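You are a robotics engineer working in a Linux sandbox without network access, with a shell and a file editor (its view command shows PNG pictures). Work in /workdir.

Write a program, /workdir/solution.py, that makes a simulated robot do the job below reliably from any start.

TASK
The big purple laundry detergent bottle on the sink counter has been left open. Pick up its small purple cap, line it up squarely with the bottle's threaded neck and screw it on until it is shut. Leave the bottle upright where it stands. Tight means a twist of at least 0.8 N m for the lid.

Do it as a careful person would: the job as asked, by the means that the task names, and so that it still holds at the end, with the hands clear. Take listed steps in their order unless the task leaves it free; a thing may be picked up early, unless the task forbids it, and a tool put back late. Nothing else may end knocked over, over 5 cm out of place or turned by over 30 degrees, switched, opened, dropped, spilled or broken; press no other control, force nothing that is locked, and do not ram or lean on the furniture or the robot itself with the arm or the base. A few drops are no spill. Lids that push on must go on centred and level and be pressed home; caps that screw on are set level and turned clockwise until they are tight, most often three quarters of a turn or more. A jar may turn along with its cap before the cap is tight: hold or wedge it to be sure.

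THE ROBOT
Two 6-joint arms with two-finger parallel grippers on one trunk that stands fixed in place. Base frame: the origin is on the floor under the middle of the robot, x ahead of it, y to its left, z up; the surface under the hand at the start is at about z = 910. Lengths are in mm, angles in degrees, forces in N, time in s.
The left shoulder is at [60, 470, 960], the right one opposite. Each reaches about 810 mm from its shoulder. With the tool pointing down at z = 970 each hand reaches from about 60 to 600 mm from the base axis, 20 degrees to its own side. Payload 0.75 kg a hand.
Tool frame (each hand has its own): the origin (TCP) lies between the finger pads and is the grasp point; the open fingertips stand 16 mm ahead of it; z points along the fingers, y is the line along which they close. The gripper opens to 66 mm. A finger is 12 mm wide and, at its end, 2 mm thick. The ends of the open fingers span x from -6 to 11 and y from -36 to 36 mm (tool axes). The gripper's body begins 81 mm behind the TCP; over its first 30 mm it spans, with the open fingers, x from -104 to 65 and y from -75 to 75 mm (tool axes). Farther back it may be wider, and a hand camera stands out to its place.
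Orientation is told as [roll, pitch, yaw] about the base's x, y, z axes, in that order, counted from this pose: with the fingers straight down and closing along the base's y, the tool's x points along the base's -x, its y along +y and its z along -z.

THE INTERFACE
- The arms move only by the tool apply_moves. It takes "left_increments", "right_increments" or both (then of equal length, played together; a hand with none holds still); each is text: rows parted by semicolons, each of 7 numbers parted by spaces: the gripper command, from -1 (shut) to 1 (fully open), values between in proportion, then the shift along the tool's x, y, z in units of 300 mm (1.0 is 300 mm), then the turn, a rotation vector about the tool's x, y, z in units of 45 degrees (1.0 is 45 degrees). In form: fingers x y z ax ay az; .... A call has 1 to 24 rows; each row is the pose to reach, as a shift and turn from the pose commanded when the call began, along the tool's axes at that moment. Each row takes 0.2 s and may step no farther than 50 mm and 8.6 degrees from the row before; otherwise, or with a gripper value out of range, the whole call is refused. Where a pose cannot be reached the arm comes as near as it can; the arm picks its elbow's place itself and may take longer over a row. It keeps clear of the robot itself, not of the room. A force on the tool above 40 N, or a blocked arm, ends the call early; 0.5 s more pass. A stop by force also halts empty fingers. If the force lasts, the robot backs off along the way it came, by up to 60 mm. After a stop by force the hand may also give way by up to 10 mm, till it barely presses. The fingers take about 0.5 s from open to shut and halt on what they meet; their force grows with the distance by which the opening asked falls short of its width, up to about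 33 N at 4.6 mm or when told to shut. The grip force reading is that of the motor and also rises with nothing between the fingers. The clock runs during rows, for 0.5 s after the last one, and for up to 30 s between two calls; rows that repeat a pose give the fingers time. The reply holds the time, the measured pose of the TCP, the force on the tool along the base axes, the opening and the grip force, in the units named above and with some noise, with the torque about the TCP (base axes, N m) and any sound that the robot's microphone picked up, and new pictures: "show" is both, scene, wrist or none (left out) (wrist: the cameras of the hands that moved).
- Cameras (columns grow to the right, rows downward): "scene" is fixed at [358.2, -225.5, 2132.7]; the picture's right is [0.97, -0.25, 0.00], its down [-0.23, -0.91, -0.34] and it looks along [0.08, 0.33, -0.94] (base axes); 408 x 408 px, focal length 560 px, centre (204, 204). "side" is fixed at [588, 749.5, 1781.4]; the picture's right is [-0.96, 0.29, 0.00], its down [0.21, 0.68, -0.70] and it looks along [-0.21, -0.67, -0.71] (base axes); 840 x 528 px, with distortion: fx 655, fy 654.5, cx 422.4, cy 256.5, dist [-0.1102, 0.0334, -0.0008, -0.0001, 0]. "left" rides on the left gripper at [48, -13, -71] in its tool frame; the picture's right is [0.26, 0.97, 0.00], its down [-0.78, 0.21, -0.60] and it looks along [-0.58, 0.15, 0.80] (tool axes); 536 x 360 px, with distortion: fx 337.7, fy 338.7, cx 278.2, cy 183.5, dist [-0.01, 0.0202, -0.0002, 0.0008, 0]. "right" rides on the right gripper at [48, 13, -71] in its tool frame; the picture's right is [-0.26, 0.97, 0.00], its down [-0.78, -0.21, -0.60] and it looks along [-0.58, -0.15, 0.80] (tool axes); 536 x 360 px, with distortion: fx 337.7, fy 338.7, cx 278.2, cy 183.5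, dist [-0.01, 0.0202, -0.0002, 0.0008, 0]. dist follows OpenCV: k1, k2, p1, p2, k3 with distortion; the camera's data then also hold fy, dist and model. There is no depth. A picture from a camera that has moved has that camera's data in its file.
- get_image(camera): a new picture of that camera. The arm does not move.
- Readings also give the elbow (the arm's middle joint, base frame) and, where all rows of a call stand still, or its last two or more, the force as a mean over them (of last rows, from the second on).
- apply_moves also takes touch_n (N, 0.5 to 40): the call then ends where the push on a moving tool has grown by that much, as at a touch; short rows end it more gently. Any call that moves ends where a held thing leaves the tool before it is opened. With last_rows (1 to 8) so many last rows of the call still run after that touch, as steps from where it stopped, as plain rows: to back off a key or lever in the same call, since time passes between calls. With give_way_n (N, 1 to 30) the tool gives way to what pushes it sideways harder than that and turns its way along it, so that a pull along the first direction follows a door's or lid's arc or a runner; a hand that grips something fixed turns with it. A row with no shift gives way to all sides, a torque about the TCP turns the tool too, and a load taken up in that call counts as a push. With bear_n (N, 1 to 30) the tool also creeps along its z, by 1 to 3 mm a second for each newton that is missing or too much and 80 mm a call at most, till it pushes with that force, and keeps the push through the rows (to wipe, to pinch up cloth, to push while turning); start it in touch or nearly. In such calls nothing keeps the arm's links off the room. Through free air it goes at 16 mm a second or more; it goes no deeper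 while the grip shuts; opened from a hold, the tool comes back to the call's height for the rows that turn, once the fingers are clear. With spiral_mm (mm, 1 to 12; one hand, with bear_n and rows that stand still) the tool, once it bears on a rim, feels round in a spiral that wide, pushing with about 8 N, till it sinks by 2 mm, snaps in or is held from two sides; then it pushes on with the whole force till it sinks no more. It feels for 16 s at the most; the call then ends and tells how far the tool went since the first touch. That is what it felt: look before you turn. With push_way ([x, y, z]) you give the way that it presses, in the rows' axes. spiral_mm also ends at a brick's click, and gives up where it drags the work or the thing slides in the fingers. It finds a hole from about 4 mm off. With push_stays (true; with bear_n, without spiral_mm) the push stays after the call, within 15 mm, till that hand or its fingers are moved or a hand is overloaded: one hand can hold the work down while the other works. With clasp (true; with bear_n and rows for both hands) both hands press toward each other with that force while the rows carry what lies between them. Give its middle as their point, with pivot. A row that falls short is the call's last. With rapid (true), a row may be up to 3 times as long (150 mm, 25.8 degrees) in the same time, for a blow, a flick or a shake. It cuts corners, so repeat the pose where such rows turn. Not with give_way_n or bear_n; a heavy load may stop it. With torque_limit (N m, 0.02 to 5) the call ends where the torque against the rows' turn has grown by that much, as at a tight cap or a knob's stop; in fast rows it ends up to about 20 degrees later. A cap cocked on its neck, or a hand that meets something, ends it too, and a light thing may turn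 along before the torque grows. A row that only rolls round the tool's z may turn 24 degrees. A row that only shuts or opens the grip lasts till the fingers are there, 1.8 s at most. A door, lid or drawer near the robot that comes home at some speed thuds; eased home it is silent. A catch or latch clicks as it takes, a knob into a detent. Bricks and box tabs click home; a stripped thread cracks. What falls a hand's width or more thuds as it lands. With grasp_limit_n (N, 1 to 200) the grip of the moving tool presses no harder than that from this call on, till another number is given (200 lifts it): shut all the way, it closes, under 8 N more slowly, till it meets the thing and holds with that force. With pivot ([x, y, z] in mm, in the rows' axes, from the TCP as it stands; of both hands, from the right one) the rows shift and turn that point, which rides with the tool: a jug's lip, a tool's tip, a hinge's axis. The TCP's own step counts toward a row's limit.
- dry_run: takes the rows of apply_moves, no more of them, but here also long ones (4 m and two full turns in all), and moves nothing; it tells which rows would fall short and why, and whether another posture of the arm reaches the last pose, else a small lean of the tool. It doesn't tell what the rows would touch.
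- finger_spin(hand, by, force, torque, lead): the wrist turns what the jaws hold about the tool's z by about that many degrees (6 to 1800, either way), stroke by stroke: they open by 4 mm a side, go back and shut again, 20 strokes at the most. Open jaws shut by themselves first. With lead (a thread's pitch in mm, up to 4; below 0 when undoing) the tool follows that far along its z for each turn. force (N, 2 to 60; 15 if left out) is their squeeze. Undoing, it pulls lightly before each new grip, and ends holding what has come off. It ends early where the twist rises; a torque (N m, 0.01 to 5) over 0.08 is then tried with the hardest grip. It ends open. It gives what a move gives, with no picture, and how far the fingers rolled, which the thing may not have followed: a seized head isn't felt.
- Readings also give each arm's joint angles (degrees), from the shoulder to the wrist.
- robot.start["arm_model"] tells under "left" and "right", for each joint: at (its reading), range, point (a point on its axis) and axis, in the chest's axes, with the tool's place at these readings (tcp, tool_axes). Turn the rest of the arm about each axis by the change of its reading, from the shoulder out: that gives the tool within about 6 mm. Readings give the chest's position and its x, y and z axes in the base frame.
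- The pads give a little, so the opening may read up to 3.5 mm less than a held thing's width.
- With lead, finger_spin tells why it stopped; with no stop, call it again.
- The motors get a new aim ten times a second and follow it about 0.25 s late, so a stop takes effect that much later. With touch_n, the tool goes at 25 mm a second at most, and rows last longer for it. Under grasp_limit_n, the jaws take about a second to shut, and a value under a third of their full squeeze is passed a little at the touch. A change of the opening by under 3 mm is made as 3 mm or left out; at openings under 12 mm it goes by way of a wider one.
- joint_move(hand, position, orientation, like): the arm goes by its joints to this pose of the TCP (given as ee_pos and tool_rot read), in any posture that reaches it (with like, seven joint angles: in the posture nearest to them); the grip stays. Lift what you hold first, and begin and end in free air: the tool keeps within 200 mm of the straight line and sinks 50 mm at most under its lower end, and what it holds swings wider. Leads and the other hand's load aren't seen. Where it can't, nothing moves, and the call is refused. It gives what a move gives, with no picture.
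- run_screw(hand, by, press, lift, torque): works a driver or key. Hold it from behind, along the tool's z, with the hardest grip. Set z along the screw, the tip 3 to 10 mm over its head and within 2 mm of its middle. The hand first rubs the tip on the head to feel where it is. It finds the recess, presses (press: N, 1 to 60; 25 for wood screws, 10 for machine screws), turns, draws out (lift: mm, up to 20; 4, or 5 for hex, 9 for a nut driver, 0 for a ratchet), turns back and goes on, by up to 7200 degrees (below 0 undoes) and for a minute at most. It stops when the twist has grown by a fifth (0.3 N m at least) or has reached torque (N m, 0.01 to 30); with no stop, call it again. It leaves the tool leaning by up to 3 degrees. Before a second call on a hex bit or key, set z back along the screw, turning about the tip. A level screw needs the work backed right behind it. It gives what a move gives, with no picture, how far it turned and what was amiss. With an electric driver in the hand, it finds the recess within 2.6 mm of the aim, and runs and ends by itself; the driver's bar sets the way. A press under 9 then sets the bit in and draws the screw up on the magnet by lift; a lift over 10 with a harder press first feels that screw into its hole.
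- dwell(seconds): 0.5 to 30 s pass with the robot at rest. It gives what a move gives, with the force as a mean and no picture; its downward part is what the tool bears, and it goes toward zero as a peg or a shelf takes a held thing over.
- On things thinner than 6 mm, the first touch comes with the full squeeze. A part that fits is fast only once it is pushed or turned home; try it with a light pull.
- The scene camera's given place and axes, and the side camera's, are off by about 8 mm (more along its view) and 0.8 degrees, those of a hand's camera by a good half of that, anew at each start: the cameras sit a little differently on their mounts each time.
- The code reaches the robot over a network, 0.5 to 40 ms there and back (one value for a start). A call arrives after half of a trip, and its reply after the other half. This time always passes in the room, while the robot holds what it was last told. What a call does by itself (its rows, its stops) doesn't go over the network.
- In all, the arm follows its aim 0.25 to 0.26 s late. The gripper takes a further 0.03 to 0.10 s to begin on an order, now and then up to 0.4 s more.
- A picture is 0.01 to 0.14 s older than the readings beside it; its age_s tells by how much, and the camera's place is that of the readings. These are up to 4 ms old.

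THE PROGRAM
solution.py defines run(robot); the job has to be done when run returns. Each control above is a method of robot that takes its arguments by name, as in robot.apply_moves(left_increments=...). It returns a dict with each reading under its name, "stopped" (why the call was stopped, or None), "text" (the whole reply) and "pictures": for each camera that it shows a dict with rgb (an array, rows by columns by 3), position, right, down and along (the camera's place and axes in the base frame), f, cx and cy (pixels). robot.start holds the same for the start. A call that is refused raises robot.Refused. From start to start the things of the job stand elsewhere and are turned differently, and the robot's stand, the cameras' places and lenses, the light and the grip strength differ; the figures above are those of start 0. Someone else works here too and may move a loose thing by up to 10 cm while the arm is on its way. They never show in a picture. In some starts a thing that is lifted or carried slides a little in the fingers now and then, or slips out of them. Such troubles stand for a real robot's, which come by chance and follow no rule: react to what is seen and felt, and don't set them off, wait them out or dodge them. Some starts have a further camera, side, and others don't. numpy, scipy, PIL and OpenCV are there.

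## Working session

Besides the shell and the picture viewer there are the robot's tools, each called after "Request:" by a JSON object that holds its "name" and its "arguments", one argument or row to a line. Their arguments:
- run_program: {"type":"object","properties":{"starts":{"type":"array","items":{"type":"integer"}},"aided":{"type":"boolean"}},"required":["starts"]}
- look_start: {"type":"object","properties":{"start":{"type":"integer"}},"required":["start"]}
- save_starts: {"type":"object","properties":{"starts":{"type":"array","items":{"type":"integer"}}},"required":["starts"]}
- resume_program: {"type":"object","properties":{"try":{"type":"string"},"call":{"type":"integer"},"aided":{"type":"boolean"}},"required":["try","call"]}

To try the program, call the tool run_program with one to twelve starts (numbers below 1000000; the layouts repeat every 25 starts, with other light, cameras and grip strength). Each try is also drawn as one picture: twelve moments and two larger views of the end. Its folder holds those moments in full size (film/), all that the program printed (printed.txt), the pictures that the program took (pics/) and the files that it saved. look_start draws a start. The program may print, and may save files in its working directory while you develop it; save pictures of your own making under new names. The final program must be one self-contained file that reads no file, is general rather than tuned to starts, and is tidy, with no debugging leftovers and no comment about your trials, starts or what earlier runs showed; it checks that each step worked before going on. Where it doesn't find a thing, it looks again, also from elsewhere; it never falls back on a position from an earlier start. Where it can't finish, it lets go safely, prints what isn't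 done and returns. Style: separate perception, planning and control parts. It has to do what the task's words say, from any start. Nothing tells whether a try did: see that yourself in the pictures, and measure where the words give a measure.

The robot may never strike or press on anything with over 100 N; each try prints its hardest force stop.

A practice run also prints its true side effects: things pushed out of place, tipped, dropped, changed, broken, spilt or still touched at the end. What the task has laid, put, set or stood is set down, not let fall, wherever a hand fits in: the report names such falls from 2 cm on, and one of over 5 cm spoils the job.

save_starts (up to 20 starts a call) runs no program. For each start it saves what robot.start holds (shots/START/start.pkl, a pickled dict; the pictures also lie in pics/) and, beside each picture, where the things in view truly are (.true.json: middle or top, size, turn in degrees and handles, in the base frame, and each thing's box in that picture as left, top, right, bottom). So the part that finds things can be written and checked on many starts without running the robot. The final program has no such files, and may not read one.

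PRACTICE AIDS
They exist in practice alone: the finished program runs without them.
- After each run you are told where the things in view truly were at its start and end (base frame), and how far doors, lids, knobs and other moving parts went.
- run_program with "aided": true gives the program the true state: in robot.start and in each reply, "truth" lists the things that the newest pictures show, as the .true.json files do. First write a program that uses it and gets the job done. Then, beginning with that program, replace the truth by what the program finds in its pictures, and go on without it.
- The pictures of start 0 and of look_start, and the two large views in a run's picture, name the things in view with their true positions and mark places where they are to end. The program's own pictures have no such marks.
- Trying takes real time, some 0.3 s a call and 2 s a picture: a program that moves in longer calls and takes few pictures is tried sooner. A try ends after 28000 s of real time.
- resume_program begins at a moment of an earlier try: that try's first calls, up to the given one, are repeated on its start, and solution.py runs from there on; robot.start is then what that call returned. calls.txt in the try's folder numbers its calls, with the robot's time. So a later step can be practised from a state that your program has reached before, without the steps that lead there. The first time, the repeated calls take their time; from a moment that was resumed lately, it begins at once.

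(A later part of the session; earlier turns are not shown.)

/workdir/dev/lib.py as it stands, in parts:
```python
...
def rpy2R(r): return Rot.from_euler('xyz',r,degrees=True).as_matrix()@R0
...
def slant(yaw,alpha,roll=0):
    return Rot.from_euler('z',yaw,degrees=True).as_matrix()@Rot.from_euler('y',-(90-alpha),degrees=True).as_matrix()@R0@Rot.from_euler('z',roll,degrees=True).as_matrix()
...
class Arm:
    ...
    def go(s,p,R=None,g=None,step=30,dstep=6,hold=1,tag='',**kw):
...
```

```bash
cd /workdir; ls runs/003_start0 runs/003_start0/*/; grep -v "^\[{" runs/003_start0/printed.txt | cut -c1-330 | head -50; cat runs/003_start0/calls.txt | cut -c1-200
```

```text
runs/003_start0:
calls.txt
film
film.png
log.pkl
pics
printed.txt
solution.py

runs/003_start0/film/:
00_0s.png
01_0s.png
02_4s.png
03_4s.png
04_8s.png
05_8s.png
06_10s.png
07_10s.png
08_13s.png
09_13s.png
10_13s.png
11_13s.png

runs/003_start0/pics/:
000_left.json
000_left.png
000_right.json
000_right.png
000_scene.json
000_scene.png
000_side.json
000_side.png
002_left.json
002_left.png
002_scene.json
002_scene.png
003_left.json
003_left.png
004_left.json
004_left.png
005_left.json
005_left.png
005_scene.json
005_scene.png
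006_left.json
006_left.png
006_scene.json
006_scene.png
007_left.json
007_left.png
007_scene.json
007_scene.png
008_side.json
008_side.png
/workdir/runs/003_start0 ['Refused', 'start']
#1  t=2.4 l p=[ 302.5  421.1 1244.6] ypr=[-29.6  61.5  -0.4] e=[ 2.5  1.1 -5.4] er=[0.4 1.5 0.4] F=[2.8, 1.9, -4.3] T=[0.15, 0.42, -0.01] gap=66.0 gf=0.0 q=[  0 -28  84  14  98 -24] stop=None
#2  t=4.3 l p=[ 367.1  291.6 1197. ] ypr=[-30.2  34.6   0.3] e=[-0.7 -0.5  4. ] er=[ 0.  -0.5 -0.2] F=[-2.1, -1.0, 7.4] T=[0.3, 0.4, 0.03] gap=66.0 gf=0.0 q=[ 30 -31 109   0  47   0] stop=None
t: 4.3
left_ee_pos: [367.1, 291.6, 1197.0]
left_tool_rot: [0.5, -55.4, -30.6]
left_force: [-2.1, -1.0, 7.4]
left_torque: [0.3, 0.4, 0.03]
left_finger_gap: 66.0
left_grip_force: 0.0
left_joint angles: [30.4, -30.9, 0.0, 108.8, -0.5, 46.7, 0.2]
left_elbow: [-29.1, 522.0, 1248.0]
right_ee_pos: [300.6, -470.5, 1158.6]
right_tool_rot: [-0.1, 0.4, 0.1]
right_force: [-1.6, -0.5, -1.5]
right_torque: [0.09, -0.26, 0.02]
right_finger_gap: 66.0
right_grip_force: 0.0
right_joint angles: [0.0, -19.2, 0.0, 90.7, -0.1, 109.0, -0.2]
right_elbow: [16.9, -469.9, 1262.9]
left joints allow a turn about the tool's z of: [170.0, -170.0]
chest position: [-0.0, 0.1, 960.1]
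chest axes: [[1.0, 0.0, 0.0], [0.0, 1.0, 0.0], [0.0, 0.0, 1.0]]
#3  t=5.6 l p=[ 435.8  252.9 1224. ] ypr=[-30.2  35.    0.3] e=[-1.3  0.9  1. ] er=[ 0.2 -0.1 -0.2] F=[-9.3, 2.8, -9.8] T=[-0.21, -0.4, 0.05] gap=66.0 gf=0.1 q=[ 30 -15  91   0  49   0] stop=None
     laundry detergent [541.0, 192.0, 1051.0] yaw -33.0 tilt 0 [910.0, 1193.0] {}
     lid [570.0, -50.0, 930.0] yaw 90.0 tilt 0 [910.0, 950.0] {}
#4  t=6.9 l p=[ 487.9  222.6 1243.3] ypr=[-30.1  35.1   0.3] e=[-1.2  0.6  0.3] er=[ 0.3 -0.1 -0.1] F=[-13.0, 5.2, -11.8] T=[-0.17, -0.42, 0.02] gap=66.0 gf=0.2 q=[30 -2 74  0 54  0] stop=None
     laundry detergent [541.0, 192.0, 1051.0] yaw -33.0 tilt 0 [910.0, 1193.0] {}
     lid [570.0, -50.0, 930.0] yaw 90.0 tilt 0 [910.0, 950.0] {}
#5  t=8.0 l p=[ 539.   191.9 1241.2] ypr=[-30.2  35.1   0.2] e=[-2.  -0.1 -1.8] er=[ 0.2 -0.  -0.1] F=[-15.1, 8.2, -14.3] T=[-0.16, -0.34, 0.01] gap=66.0 gf=0.1 q=[30 10 58  0 57  0] stop=None
     laundry detergent [541.0, 192.0, 1051.0] yaw -33.0 tilt 0 [910.0, 1193.0] {}
     lid [570.0, -50.0, 930.0] yaw 90.0 tilt 0 [910.0, 950.0] {}
#6  t=9.9 l p=[ 539.9  192.  1241.6] ypr=[-0.2 35.   0.3] e=[-1.1  0.  -1.4] er=[ 0.3 -0.  -0.2] F=[-14.6, 15.4, -15.9] T=[-0.21, -0.26, -0.29] gap=66.0 gf=0.1 q=[ 41  18  46 -35  72  38] stop=None
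     laundry detergent [541.0, 192.0, 1051.0] yaw -33.0 tilt 0 [910.0, 1193.0] {}
     lid [570.0, -50.0, 930.0] yaw 90.0 tilt 0 [910.0, 950.0] {}
#7  t=12.8 l p=[ 539.6  190.1 1241.6] ypr=[-59.9  35.6   0.2] e=[-1.4 -1.9 -1.4] er=[0.6 0.1 0.2] F=[-20.5, 5.7, -15.1] T=[-0.17, -0.31, 0.28] gap=66.0 gf=0.1 q=[ 19  19  45  34  73 -38] stop=None
     laundry detergent [541.0, 192.0, 1051.0] yaw -33.0 tilt 0 [910.0, 1193.0] {}
     lid [570.0, -50.0, 930.0] yaw 90.0 tilt 0 [910.0, 950.0] {}
taken
{'stopped': None, 'text': 'left hand would fall short: row 1 (row 1: the arm is stretched; short by 151.0 mm and 0.0 degrees; no clear posture reaches the last pose from here)', 'left hand would fall short': 'row 1 (row 1: the arm is stretched; short by 151.0 mm and 0.0 degrees; no clear posture reaches the last pose from here)'
1 2.4 s apply_moves
2 4.3 s apply_moves
3 5.6 s apply_moves
4 6.9 s apply_moves
5 8.0 s apply_moves
6 9.9 s apply_moves
7 12.8 s apply_moves
8 12.8 s get_image
9 12.8 s dry_run
```

View /workdir/runs/003_start0/film.png

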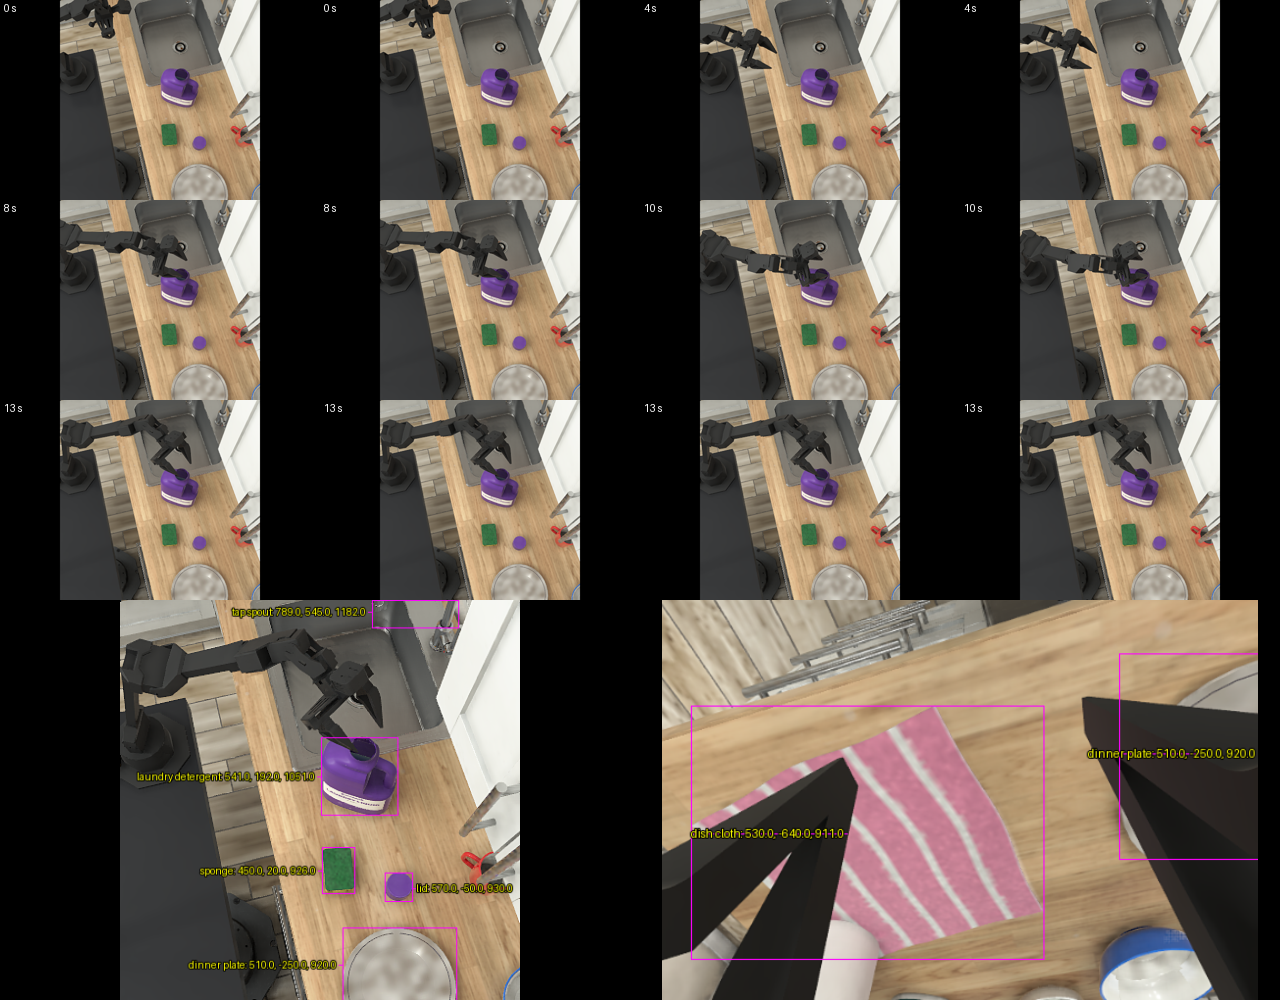

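```bash
cd /workdir; cat > dev/sheet.py <<'E'
import sys,cv2,numpy as np,glob,os
# usage: sheet.py out cols scale files...
out,cols,sc=sys.argv[1],int(sys.argv[2]),float(sys.argv[3])
ims=[]
for f in sys.argv[4:]:
    im=cv2.imread(f)
    if 'left' in f or 'right' in f: im=im[::-1,::-1].copy()
    im=cv2.resize(im,None,fx=sc,fy=sc,interpolation=cv2.INTER_AREA if sc<1 else cv2.INTER_CUBIC)
    cv2.putText(im,os.path.basename(f)[:-4],(4,16),0,0.5,(0,255,255),1);ims.append(im)
H=max(i.shape[0] for i in ims);W=max(i.shape[1] for i in ims)
ims=[cv2.copyMakeBorder(i,0,H-i.shape[0],0,W-i.shape[1],0) for i in ims]
while len(ims)%cols:ims.append(np.zeros_like(ims[0]))
cv2.imwrite(out,np.vstack([np.hstack(ims[r:r+cols]) for r in range(0,len(ims),cols)]))
E
python3 dev/sheet.py dev/m0.png 3 1 runs/003_start0/pics/00[2-7]_left.png
```

```text
(no output)
```

View /workdir/dev/m0.png

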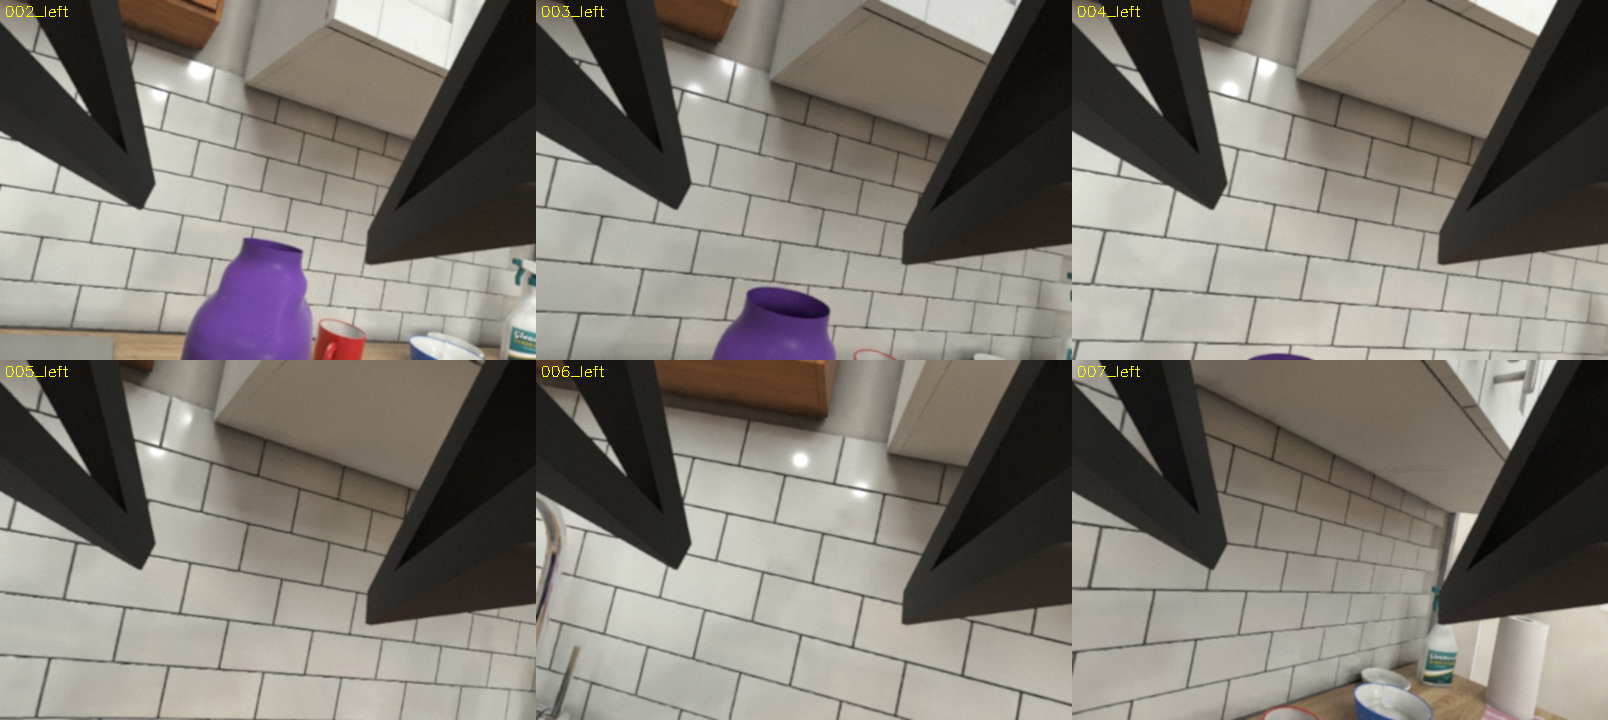

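```bash
cd /workdir; cat > dev/t1.py <<'E'
import pickle,numpy as np,cv2
import sys; sys.path.insert(0,'dev')
from lib import *
for h in('left','right'):
  ims=[]
  for i in range(40):
    s=pickle.load(open(f'shots/{i}/start.pkl','rb'));p=s['pictures'][h]
    R=rpy2R(s[h+'_tool_rot']);t=np.array(s[h+'_ee_pos'])
    if i<5: print(h,i,np.round(R.T@(p['position']-t),1),np.round(R.T@p['along'],3),np.round(R.T@p['right'],3),p['f'],p['fy'],p['cx'],p['cy'],p['dist'])
    if i<12: ims.append(cv2.resize(p['rgb'][::-1,::-1,::-1],None,fx=.6,fy=.6,interpolation=cv2.INTER_AREA))
  globals()[h]=np.vstack([np.hstack(ims[r*6:r*6+6]) for r in range(2)])
cv2.imwrite('dev/m0.png',np.vstack([left,right]))
E
python3 dev/t1.py
```

```text
left 0 [ 48.2 -13.3 -71.2] [-0.577  0.153  0.802] [ 0.256  0.967 -0.   ] 337.7 338.7 278.2 183.5 [-0.01    0.0202 -0.0002  0.0008  0.    ]
left 1 [ 48.8 -12.3 -71.6] [-0.577  0.151  0.803] [0.256 0.967 0.002] 337.7 338.7 278.2 183.5 [-0.01    0.0202 -0.0002  0.0008  0.    ]
left 2 [ 47.9 -13.6 -71.7] [-0.578  0.151  0.802] [0.255 0.967 0.002] 337.7 338.7 278.2 183.5 [-0.01    0.0202 -0.0002  0.0008  0.    ]
left 3 [ 48.1 -11.9 -71.3] [-0.577  0.152  0.802] [0.256 0.967 0.001] 337.7 338.7 278.2 183.5 [-0.01    0.0202 -0.0002  0.0008  0.    ]
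left 4 [ 48.1 -13.6 -71.5] [-0.577  0.153  0.803] [ 0.256  0.967 -0.   ] 337.7 338.7 278.2 183.5 [-0.01    0.0202 -0.0002  0.0008  0.    ]
right 0 [ 48.   13.4 -70.3] [-0.576 -0.151  0.803] [-0.256  0.967 -0.001] 337.7 338.7 278.2 183.5 [-0.01    0.0202 -0.0002  0.0008  0.    ]
right 1 [ 46.8  12.5 -69.8] [-0.576 -0.154  0.803] [-0.256  0.967  0.002] 337.7 338.7 278.2 183.5 [-0.01    0.0202 -0.0002  0.0008  0.    ]
right 2 [ 48.4  13.9 -70.5] [-0.578 -0.154  0.802] [-0.256  0.967  0.001] 337.7 338.7 278.2 183.5 [-0.01    0.0202 -0.0002  0.0008  0.    ]
right 3 [ 48.1  11.7 -70. ] [-0.578 -0.154  0.801] [-0.255  0.967  0.002] 337.7 338.7 278.2 183.5 [-0.01    0.0202 -0.0002  0.0008  0.    ]
right 4 [ 48.3  13.6 -70.3] [-0.576 -0.154  0.803] [-0.256  0.967  0.001] 337.7 338.7 278.2 183.5 [-0.01    0.0202 -0.0002  0.0008  0.    ]
```

View /workdir/dev/m0.png

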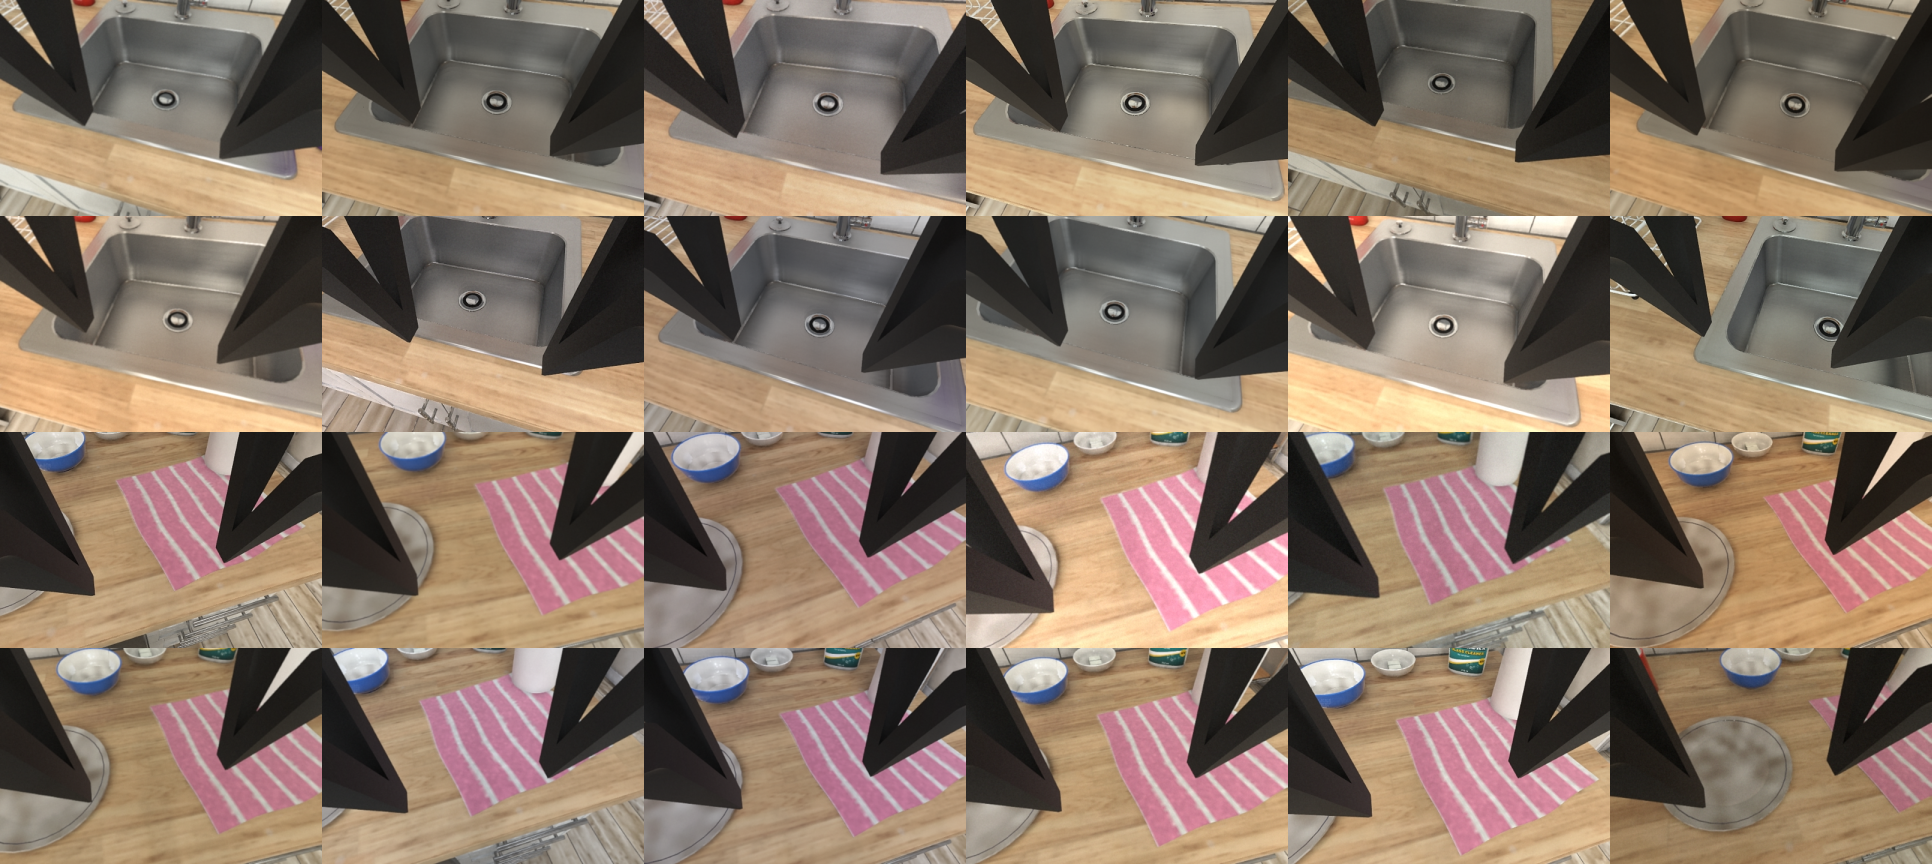

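```bash
cd /workdir; python3 - <<'E'
import cv2,numpy as np,pickle,sys
sys.path.insert(0,'dev')
from lib import *
log=pickle.load(open('runs/003_start0/log.pkl','rb'))
r=log[4];p=r['pictures']['left']
im=p['rgb'][:,:,::-1].astype(np.float32)
im=(255*(im/255)**0.5).astype(np.uint8)
big=cv2.resize(im,None,fx=2.5,fy=2.5,interpolation=cv2.INTER_CUBIC)
R=rpy2R(r['left_tool_rot']);t=np.array(r['left_ee_pos'])
C=np.array([p['right'],p['down'],p['along']])
for y in(-33,33):
  for x in(-6,6):
    for z in (16,0):
      c=C@(R@np.array([x,y,z])+t-p['position']);u=p['f']*c[0]/c[2]+p['cx'];v=p['fy']*c[1]/c[2]+p['cy']
      cv2.circle(big,(int(u*2.5),int(v*2.5)),3,(0,0,255) if z else (0,255,0),-1);cv2.putText(big,f'{x},{y},{z}',(int(u*2.5)+5,int(v*2.5)),0,.4,(255,0,0))
cv2.imwrite('dev/m0.png',big)
E
```

```text
(no output)
```

View /workdir/dev/m0.png

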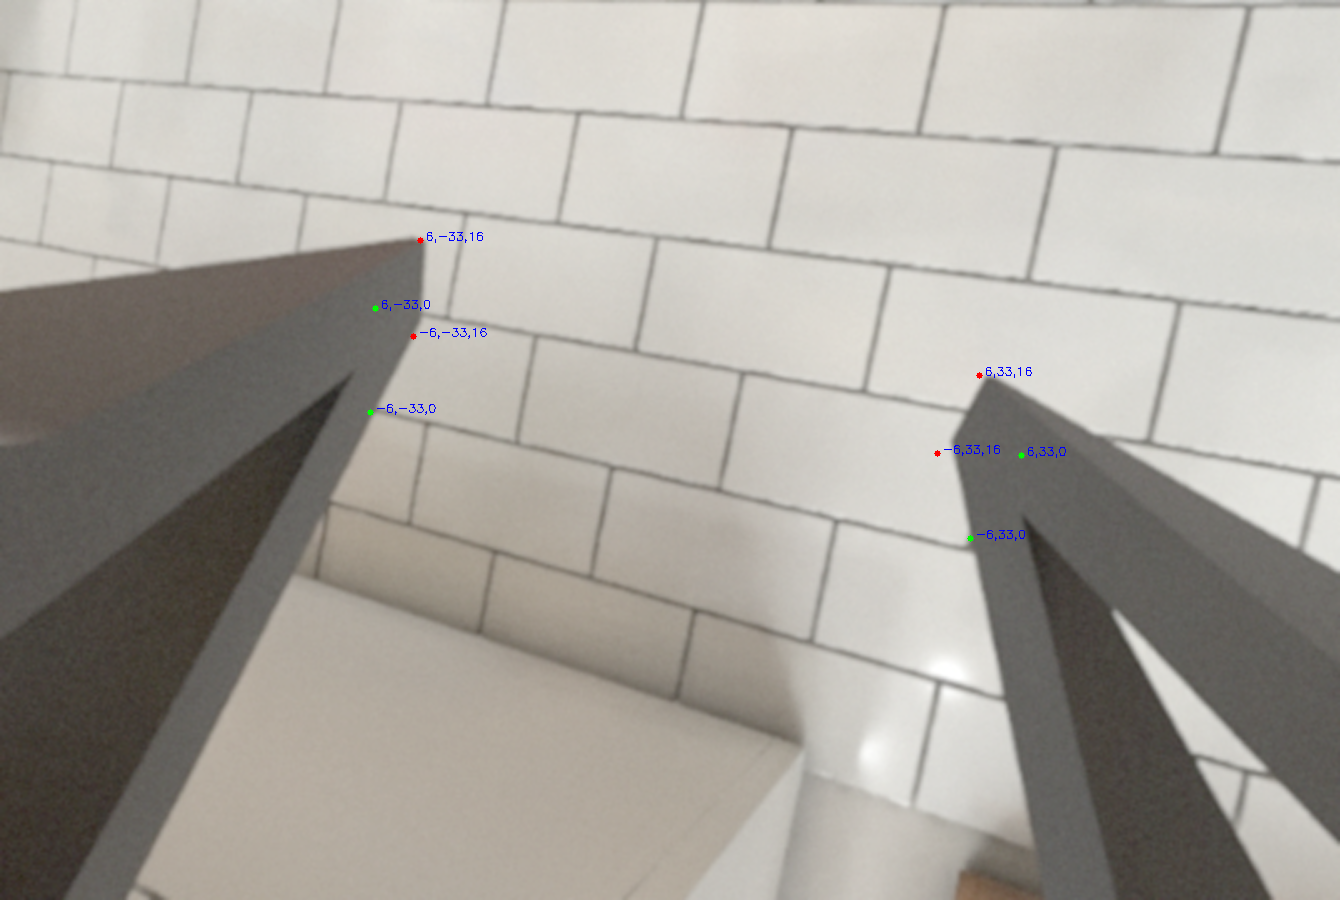

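```bash
cd /workdir; cat > dev/fingerfit.py <<'E'
import pickle,numpy as np,cv2,sys
sys.path.insert(0,'dev')
from lib import *
from scipy.optimize import least_squares
from scipy.ndimage import map_coordinates
print(cv2.__version__,hasattr(cv2,'createLineSegmentDetector'))
def K(p): return np.array([[p['f'],0,p['cx']],[0,p['fy'],p['cy']],[0,0,1]])
def proj(p,X):
    return cv2.projectPoints(X.reshape(-1,3),np.zeros(3),np.zeros(3),K(p),p['dist'])[0][:,0]
def unproj(p,uv):
    n=cv2.undistortPoints(uv.reshape(-1,1,2).astype(float),K(p),p['dist'])[:,0];return np.c_[n,np.ones(len(n))]
def mount(h):
    s=1 if h=='left' else -1
    al=np.array([-0.577,0.1525*s,0.8024]);al/=np.linalg.norm(al);ri=np.array([0.256*s,0.9667,0]);ri-=al*(ri@al);ri/=np.linalg.norm(ri)
    return np.array([48,-13*s,-71.]),np.array([ri,np.cross(al,ri),al])
def lines(im,h):
    g=im.max(2).astype(np.float32);gs=cv2.GaussianBlur(g,(0,0),1)
    lo=np.percentile(gs,22); m=(gs<lo*1.25+12).astype(np.uint8)
    m=cv2.morphologyEx(m,cv2.MORPH_OPEN,np.ones((5,5),np.uint8))
    n,lab,st,ce=cv2.connectedComponentsWithStats(m)
    out={}
    for k in np.argsort(-st[1:,4])[:2]+1:
        c=max(cv2.findContours((lab==k).astype(np.uint8),cv2.RETR_EXTERNAL,cv2.CHAIN_APPROX_NONE)[0],key=len)
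        hull=cv2.approxPolyDP(cv2.convexHull(c),2.5,True)[:,0].astype(float)
        ins=[i for i,q in enumerate(hull) if 5<q[0]<530 and 5<q[1]<354]
        if len(ins)!=2: return None
        a,b=sorted(ins,key=lambda i:hull[i][1]);N=len(hull)
        na=[j for j in((a+1)%N,(a-1)%N) if j!=b][0];nb=[j for j in((b+1)%N,(b-1)%N) if j!=a][0]
        side=-1 if ce[k][0]<268 else 1
        for name,(i,j),t in(('tip',(a,b),np.linspace(.25,.75,8)),('low',(a,na),np.linspace(.06,.9,25)),('up',(b,nb),np.linspace(.06,.9,25))):
            P=hull[i]+t[:,None]*(hull[j]-hull[i]);d=hull[j]-hull[i];nn=np.array([d[1],-d[0]])/np.linalg.norm(d)
            if nn@(P.mean(0)-ce[k])<0:nn=-nn
            s=np.arange(-6,6.01,.25);Q=P[:,None]+s[None,:,None]*nn
            v=map_coordinates(gs,[Q[...,1],Q[...,0]],order=1,mode='nearest');gr=v[:,4:]-v[:,:-4];w=np.clip(gr-0.6*gr.max(1,keepdims=True),0,None)+1e-9
            off=(w*s[2:-2]).sum(1)/w.sum(1)
            out[side,name]=P+off[:,None]*nn
    return out if len(out)==6 else None
data=[]
for h in('left','right'):
  for i in range(40):
    s=pickle.load(open(f'shots/{i}/start.pkl','rb'));p=s['pictures'][h]
    L=lines(p['rgb'],h)
    if L: data.append((h,i,{k:unproj(p,v) for k,v in L.items()},s[h+'_finger_gap']))
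print(len(data),set(d[3] for d in data))
# model per (near/far): low corner x,z ; up corner x,z ; low far point x,y ; up far point x
def edges(m,sg):
    a=np.array([m[0],sg*33,m[1]]);b=np.array([m[2],sg*33,m[3]])
    return {'tip':(a,b),'low':(np.array([m[0]+m[7],sg*34,m[1]]),np.array([m[4],sg*m[5],-24])),'up':(b,np.array([m[6],sg*33,-24]))}
m0=np.array([6,16,-6,16,16,45,-10,0.]*2)
def res1(m,c,d):
    h,i,L,_=d;t,C=mount(h);t=t+c[:3];C=C@Rot.from_rotvec(c[3:],degrees=True).as_matrix().T;r=[]
    for (sg,name),rays in L.items():
        near=(sg==-1)==(h=='left')
        a,b=edges(m[:8] if near else m[8:],sg)[name];n=np.cross(C@(a-t),C@(b-t));n/=np.hypot(n[0],n[1])
        r.append(rays@n*338/.6)
    return np.concatenate(r+[c/np.array([2.8]*3+[.3]*3)])
def res(x): return np.concatenate([res1(x[:16],x[16+6*k:22+6*k],d) for k,d in enumerate(data)]+[(x[:16]-m0)/10])
from scipy.sparse import lil_matrix
n=len(res1(m0,np.zeros(6),data[0]));S=lil_matrix((n*len(data)+16,16+6*len(data)),dtype=int);S[:,:16]=1
for k in range(len(data)):S[n*k:n*k+n,16+6*k:22+6*k]=1
from scipy.optimize._numdiff import approx_derivative,group_columns
x=np.r_[m0,np.zeros(6*len(data))];S=S.tocsr();grp=group_columns(S)
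for it in range(25):
    r=res(x);J=approx_derivative(res,x,sparsity=(S,grp),abs_step=1e-4,method='2-point')
    w=1/(1+(r/(2 if it>5 else 30))**2);w.reshape(-1)[[n*k+n-1-j for k in range(len(data)) for j in range(6)]]=1
    J=J.toarray();x-=np.linalg.solve(J.T@(J*w[:,None]),J.T@(w*r))
print(np.round(x[:16].reshape(2,8),2));c=x[16:].reshape(-1,6);print(c.mean(0),c.std(0));print(np.median(abs(r))*.6,np.percentile(abs(r),90)*.6)
print(np.round(c[:8],1),[d[:2] for d in data[:8]])
E
python3 dev/fingerfit.py
```

```text
4.12.0 True
12 {65.9, 66.0, 66.1}
[[ 8.11 21.24 -3.34 21.99 19.31 46.02 -6.61 -0.48]
 [ 7.8  17.01 -0.33 16.88 19.76 43.89 -9.11  1.76]]
[-0.14875363  0.53796282 -0.08883018 -0.12276475 -0.00279622  0.00843109] [1.91760511 1.28068974 3.61963959 0.52713517 0.41432603 0.31454052]
0.0973153070125828 0.31386178552748195
[[ 1.4  1.1 -3.  -0.3  0.3  0.1]
 [-1.7  2.3  5.4 -0.8 -0.2 -0.2]
 [-0.5  0.9 -0.2  0.2  0.2  0.4]
 [ 3.1  0.6  1.8 -0.5  0.7 -0.2]
 [-1.3 -0.7  3.8  0.2  0.3  0.1]
 [ 1.7  2.  -3.1 -0.7  0.5  0. ]
 [-2.9  2.1  2.7 -0.5  0.1 -0.6]
 [ 1.9  0.2 -9.2  0.1 -0.1 -0.1]] [('right', 0), ('right', 1), ('right', 4), ('right', 6), ('right', 7), ('right', 8), ('right', 15), ('right', 19)]
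```

```bash
cd /workdir; cat > solution.py <<'E'
import sys,os
sys.path.insert(0,'/workdir/dev')
from lib import *
def U(y): return np.array([np.cos(np.radians(y)),np.sin(np.radians(y)),0])
def run(robot):
    log=[robot.start];L=Arm(robot,'left',log);Rr=Arm(robot,'right',log)
    T={t['name']:t for t in robot.start['truth']}
    b=np.array(T['laundry detergent']['centre']); n=np.array([b[0],b[1],1193.])
    c=np.array(T['dinner plate']['centre'])+[60,200,10]
    for A,y,yaw in((L,400,-15),(Rr,-400,15)):
        A.go([400,y,1230],slant(yaw,35),show='wrist',tag='cal')
        A.go(A.p,g=0.0,hold=4,show='wrist',tag='cal')
        A.go(A.p,g=-0.7,hold=4,show='wrist',tag='cal')
        A.go(A.p,g=1,hold=4)
    yaw=np.degrees(np.arctan2(b[1]-470,b[0]-60))
    L.go(n-U(yaw)*170+[0,0,0],slant(yaw,45),show='wrist',tag='bot')
    L.go(n-U(yaw)*70+[0,0,15],slant(yaw,35),show='wrist',tag='bot')
    L.go(n-U(yaw)*15+[0,0,25],slant(yaw,30),show='wrist',tag='bot')
    for dy in(20,0,-20,0):
        L.go(n-U(yaw)*15+[0,0,25],slant(yaw+dy,30),show='wrist',tag='bot')
    yaw=np.degrees(np.arctan2(c[1]+470,c[0]-60))
    Rr.go(c-U(yaw)*100+[0,0,120],slant(yaw,65),show='wrist',tag='cap')
    Rr.go(c-U(yaw)*60+[0,0,45],slant(yaw,50),show='wrist',tag='cap')
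    Rr.go(c-U(yaw)*10+[0,0,45],slant(yaw,50),show='wrist',tag='cap')
    pickle.dump(log,open('log.pkl','wb'))
    print('.'*3000)
E
```

```text
(no output)
```

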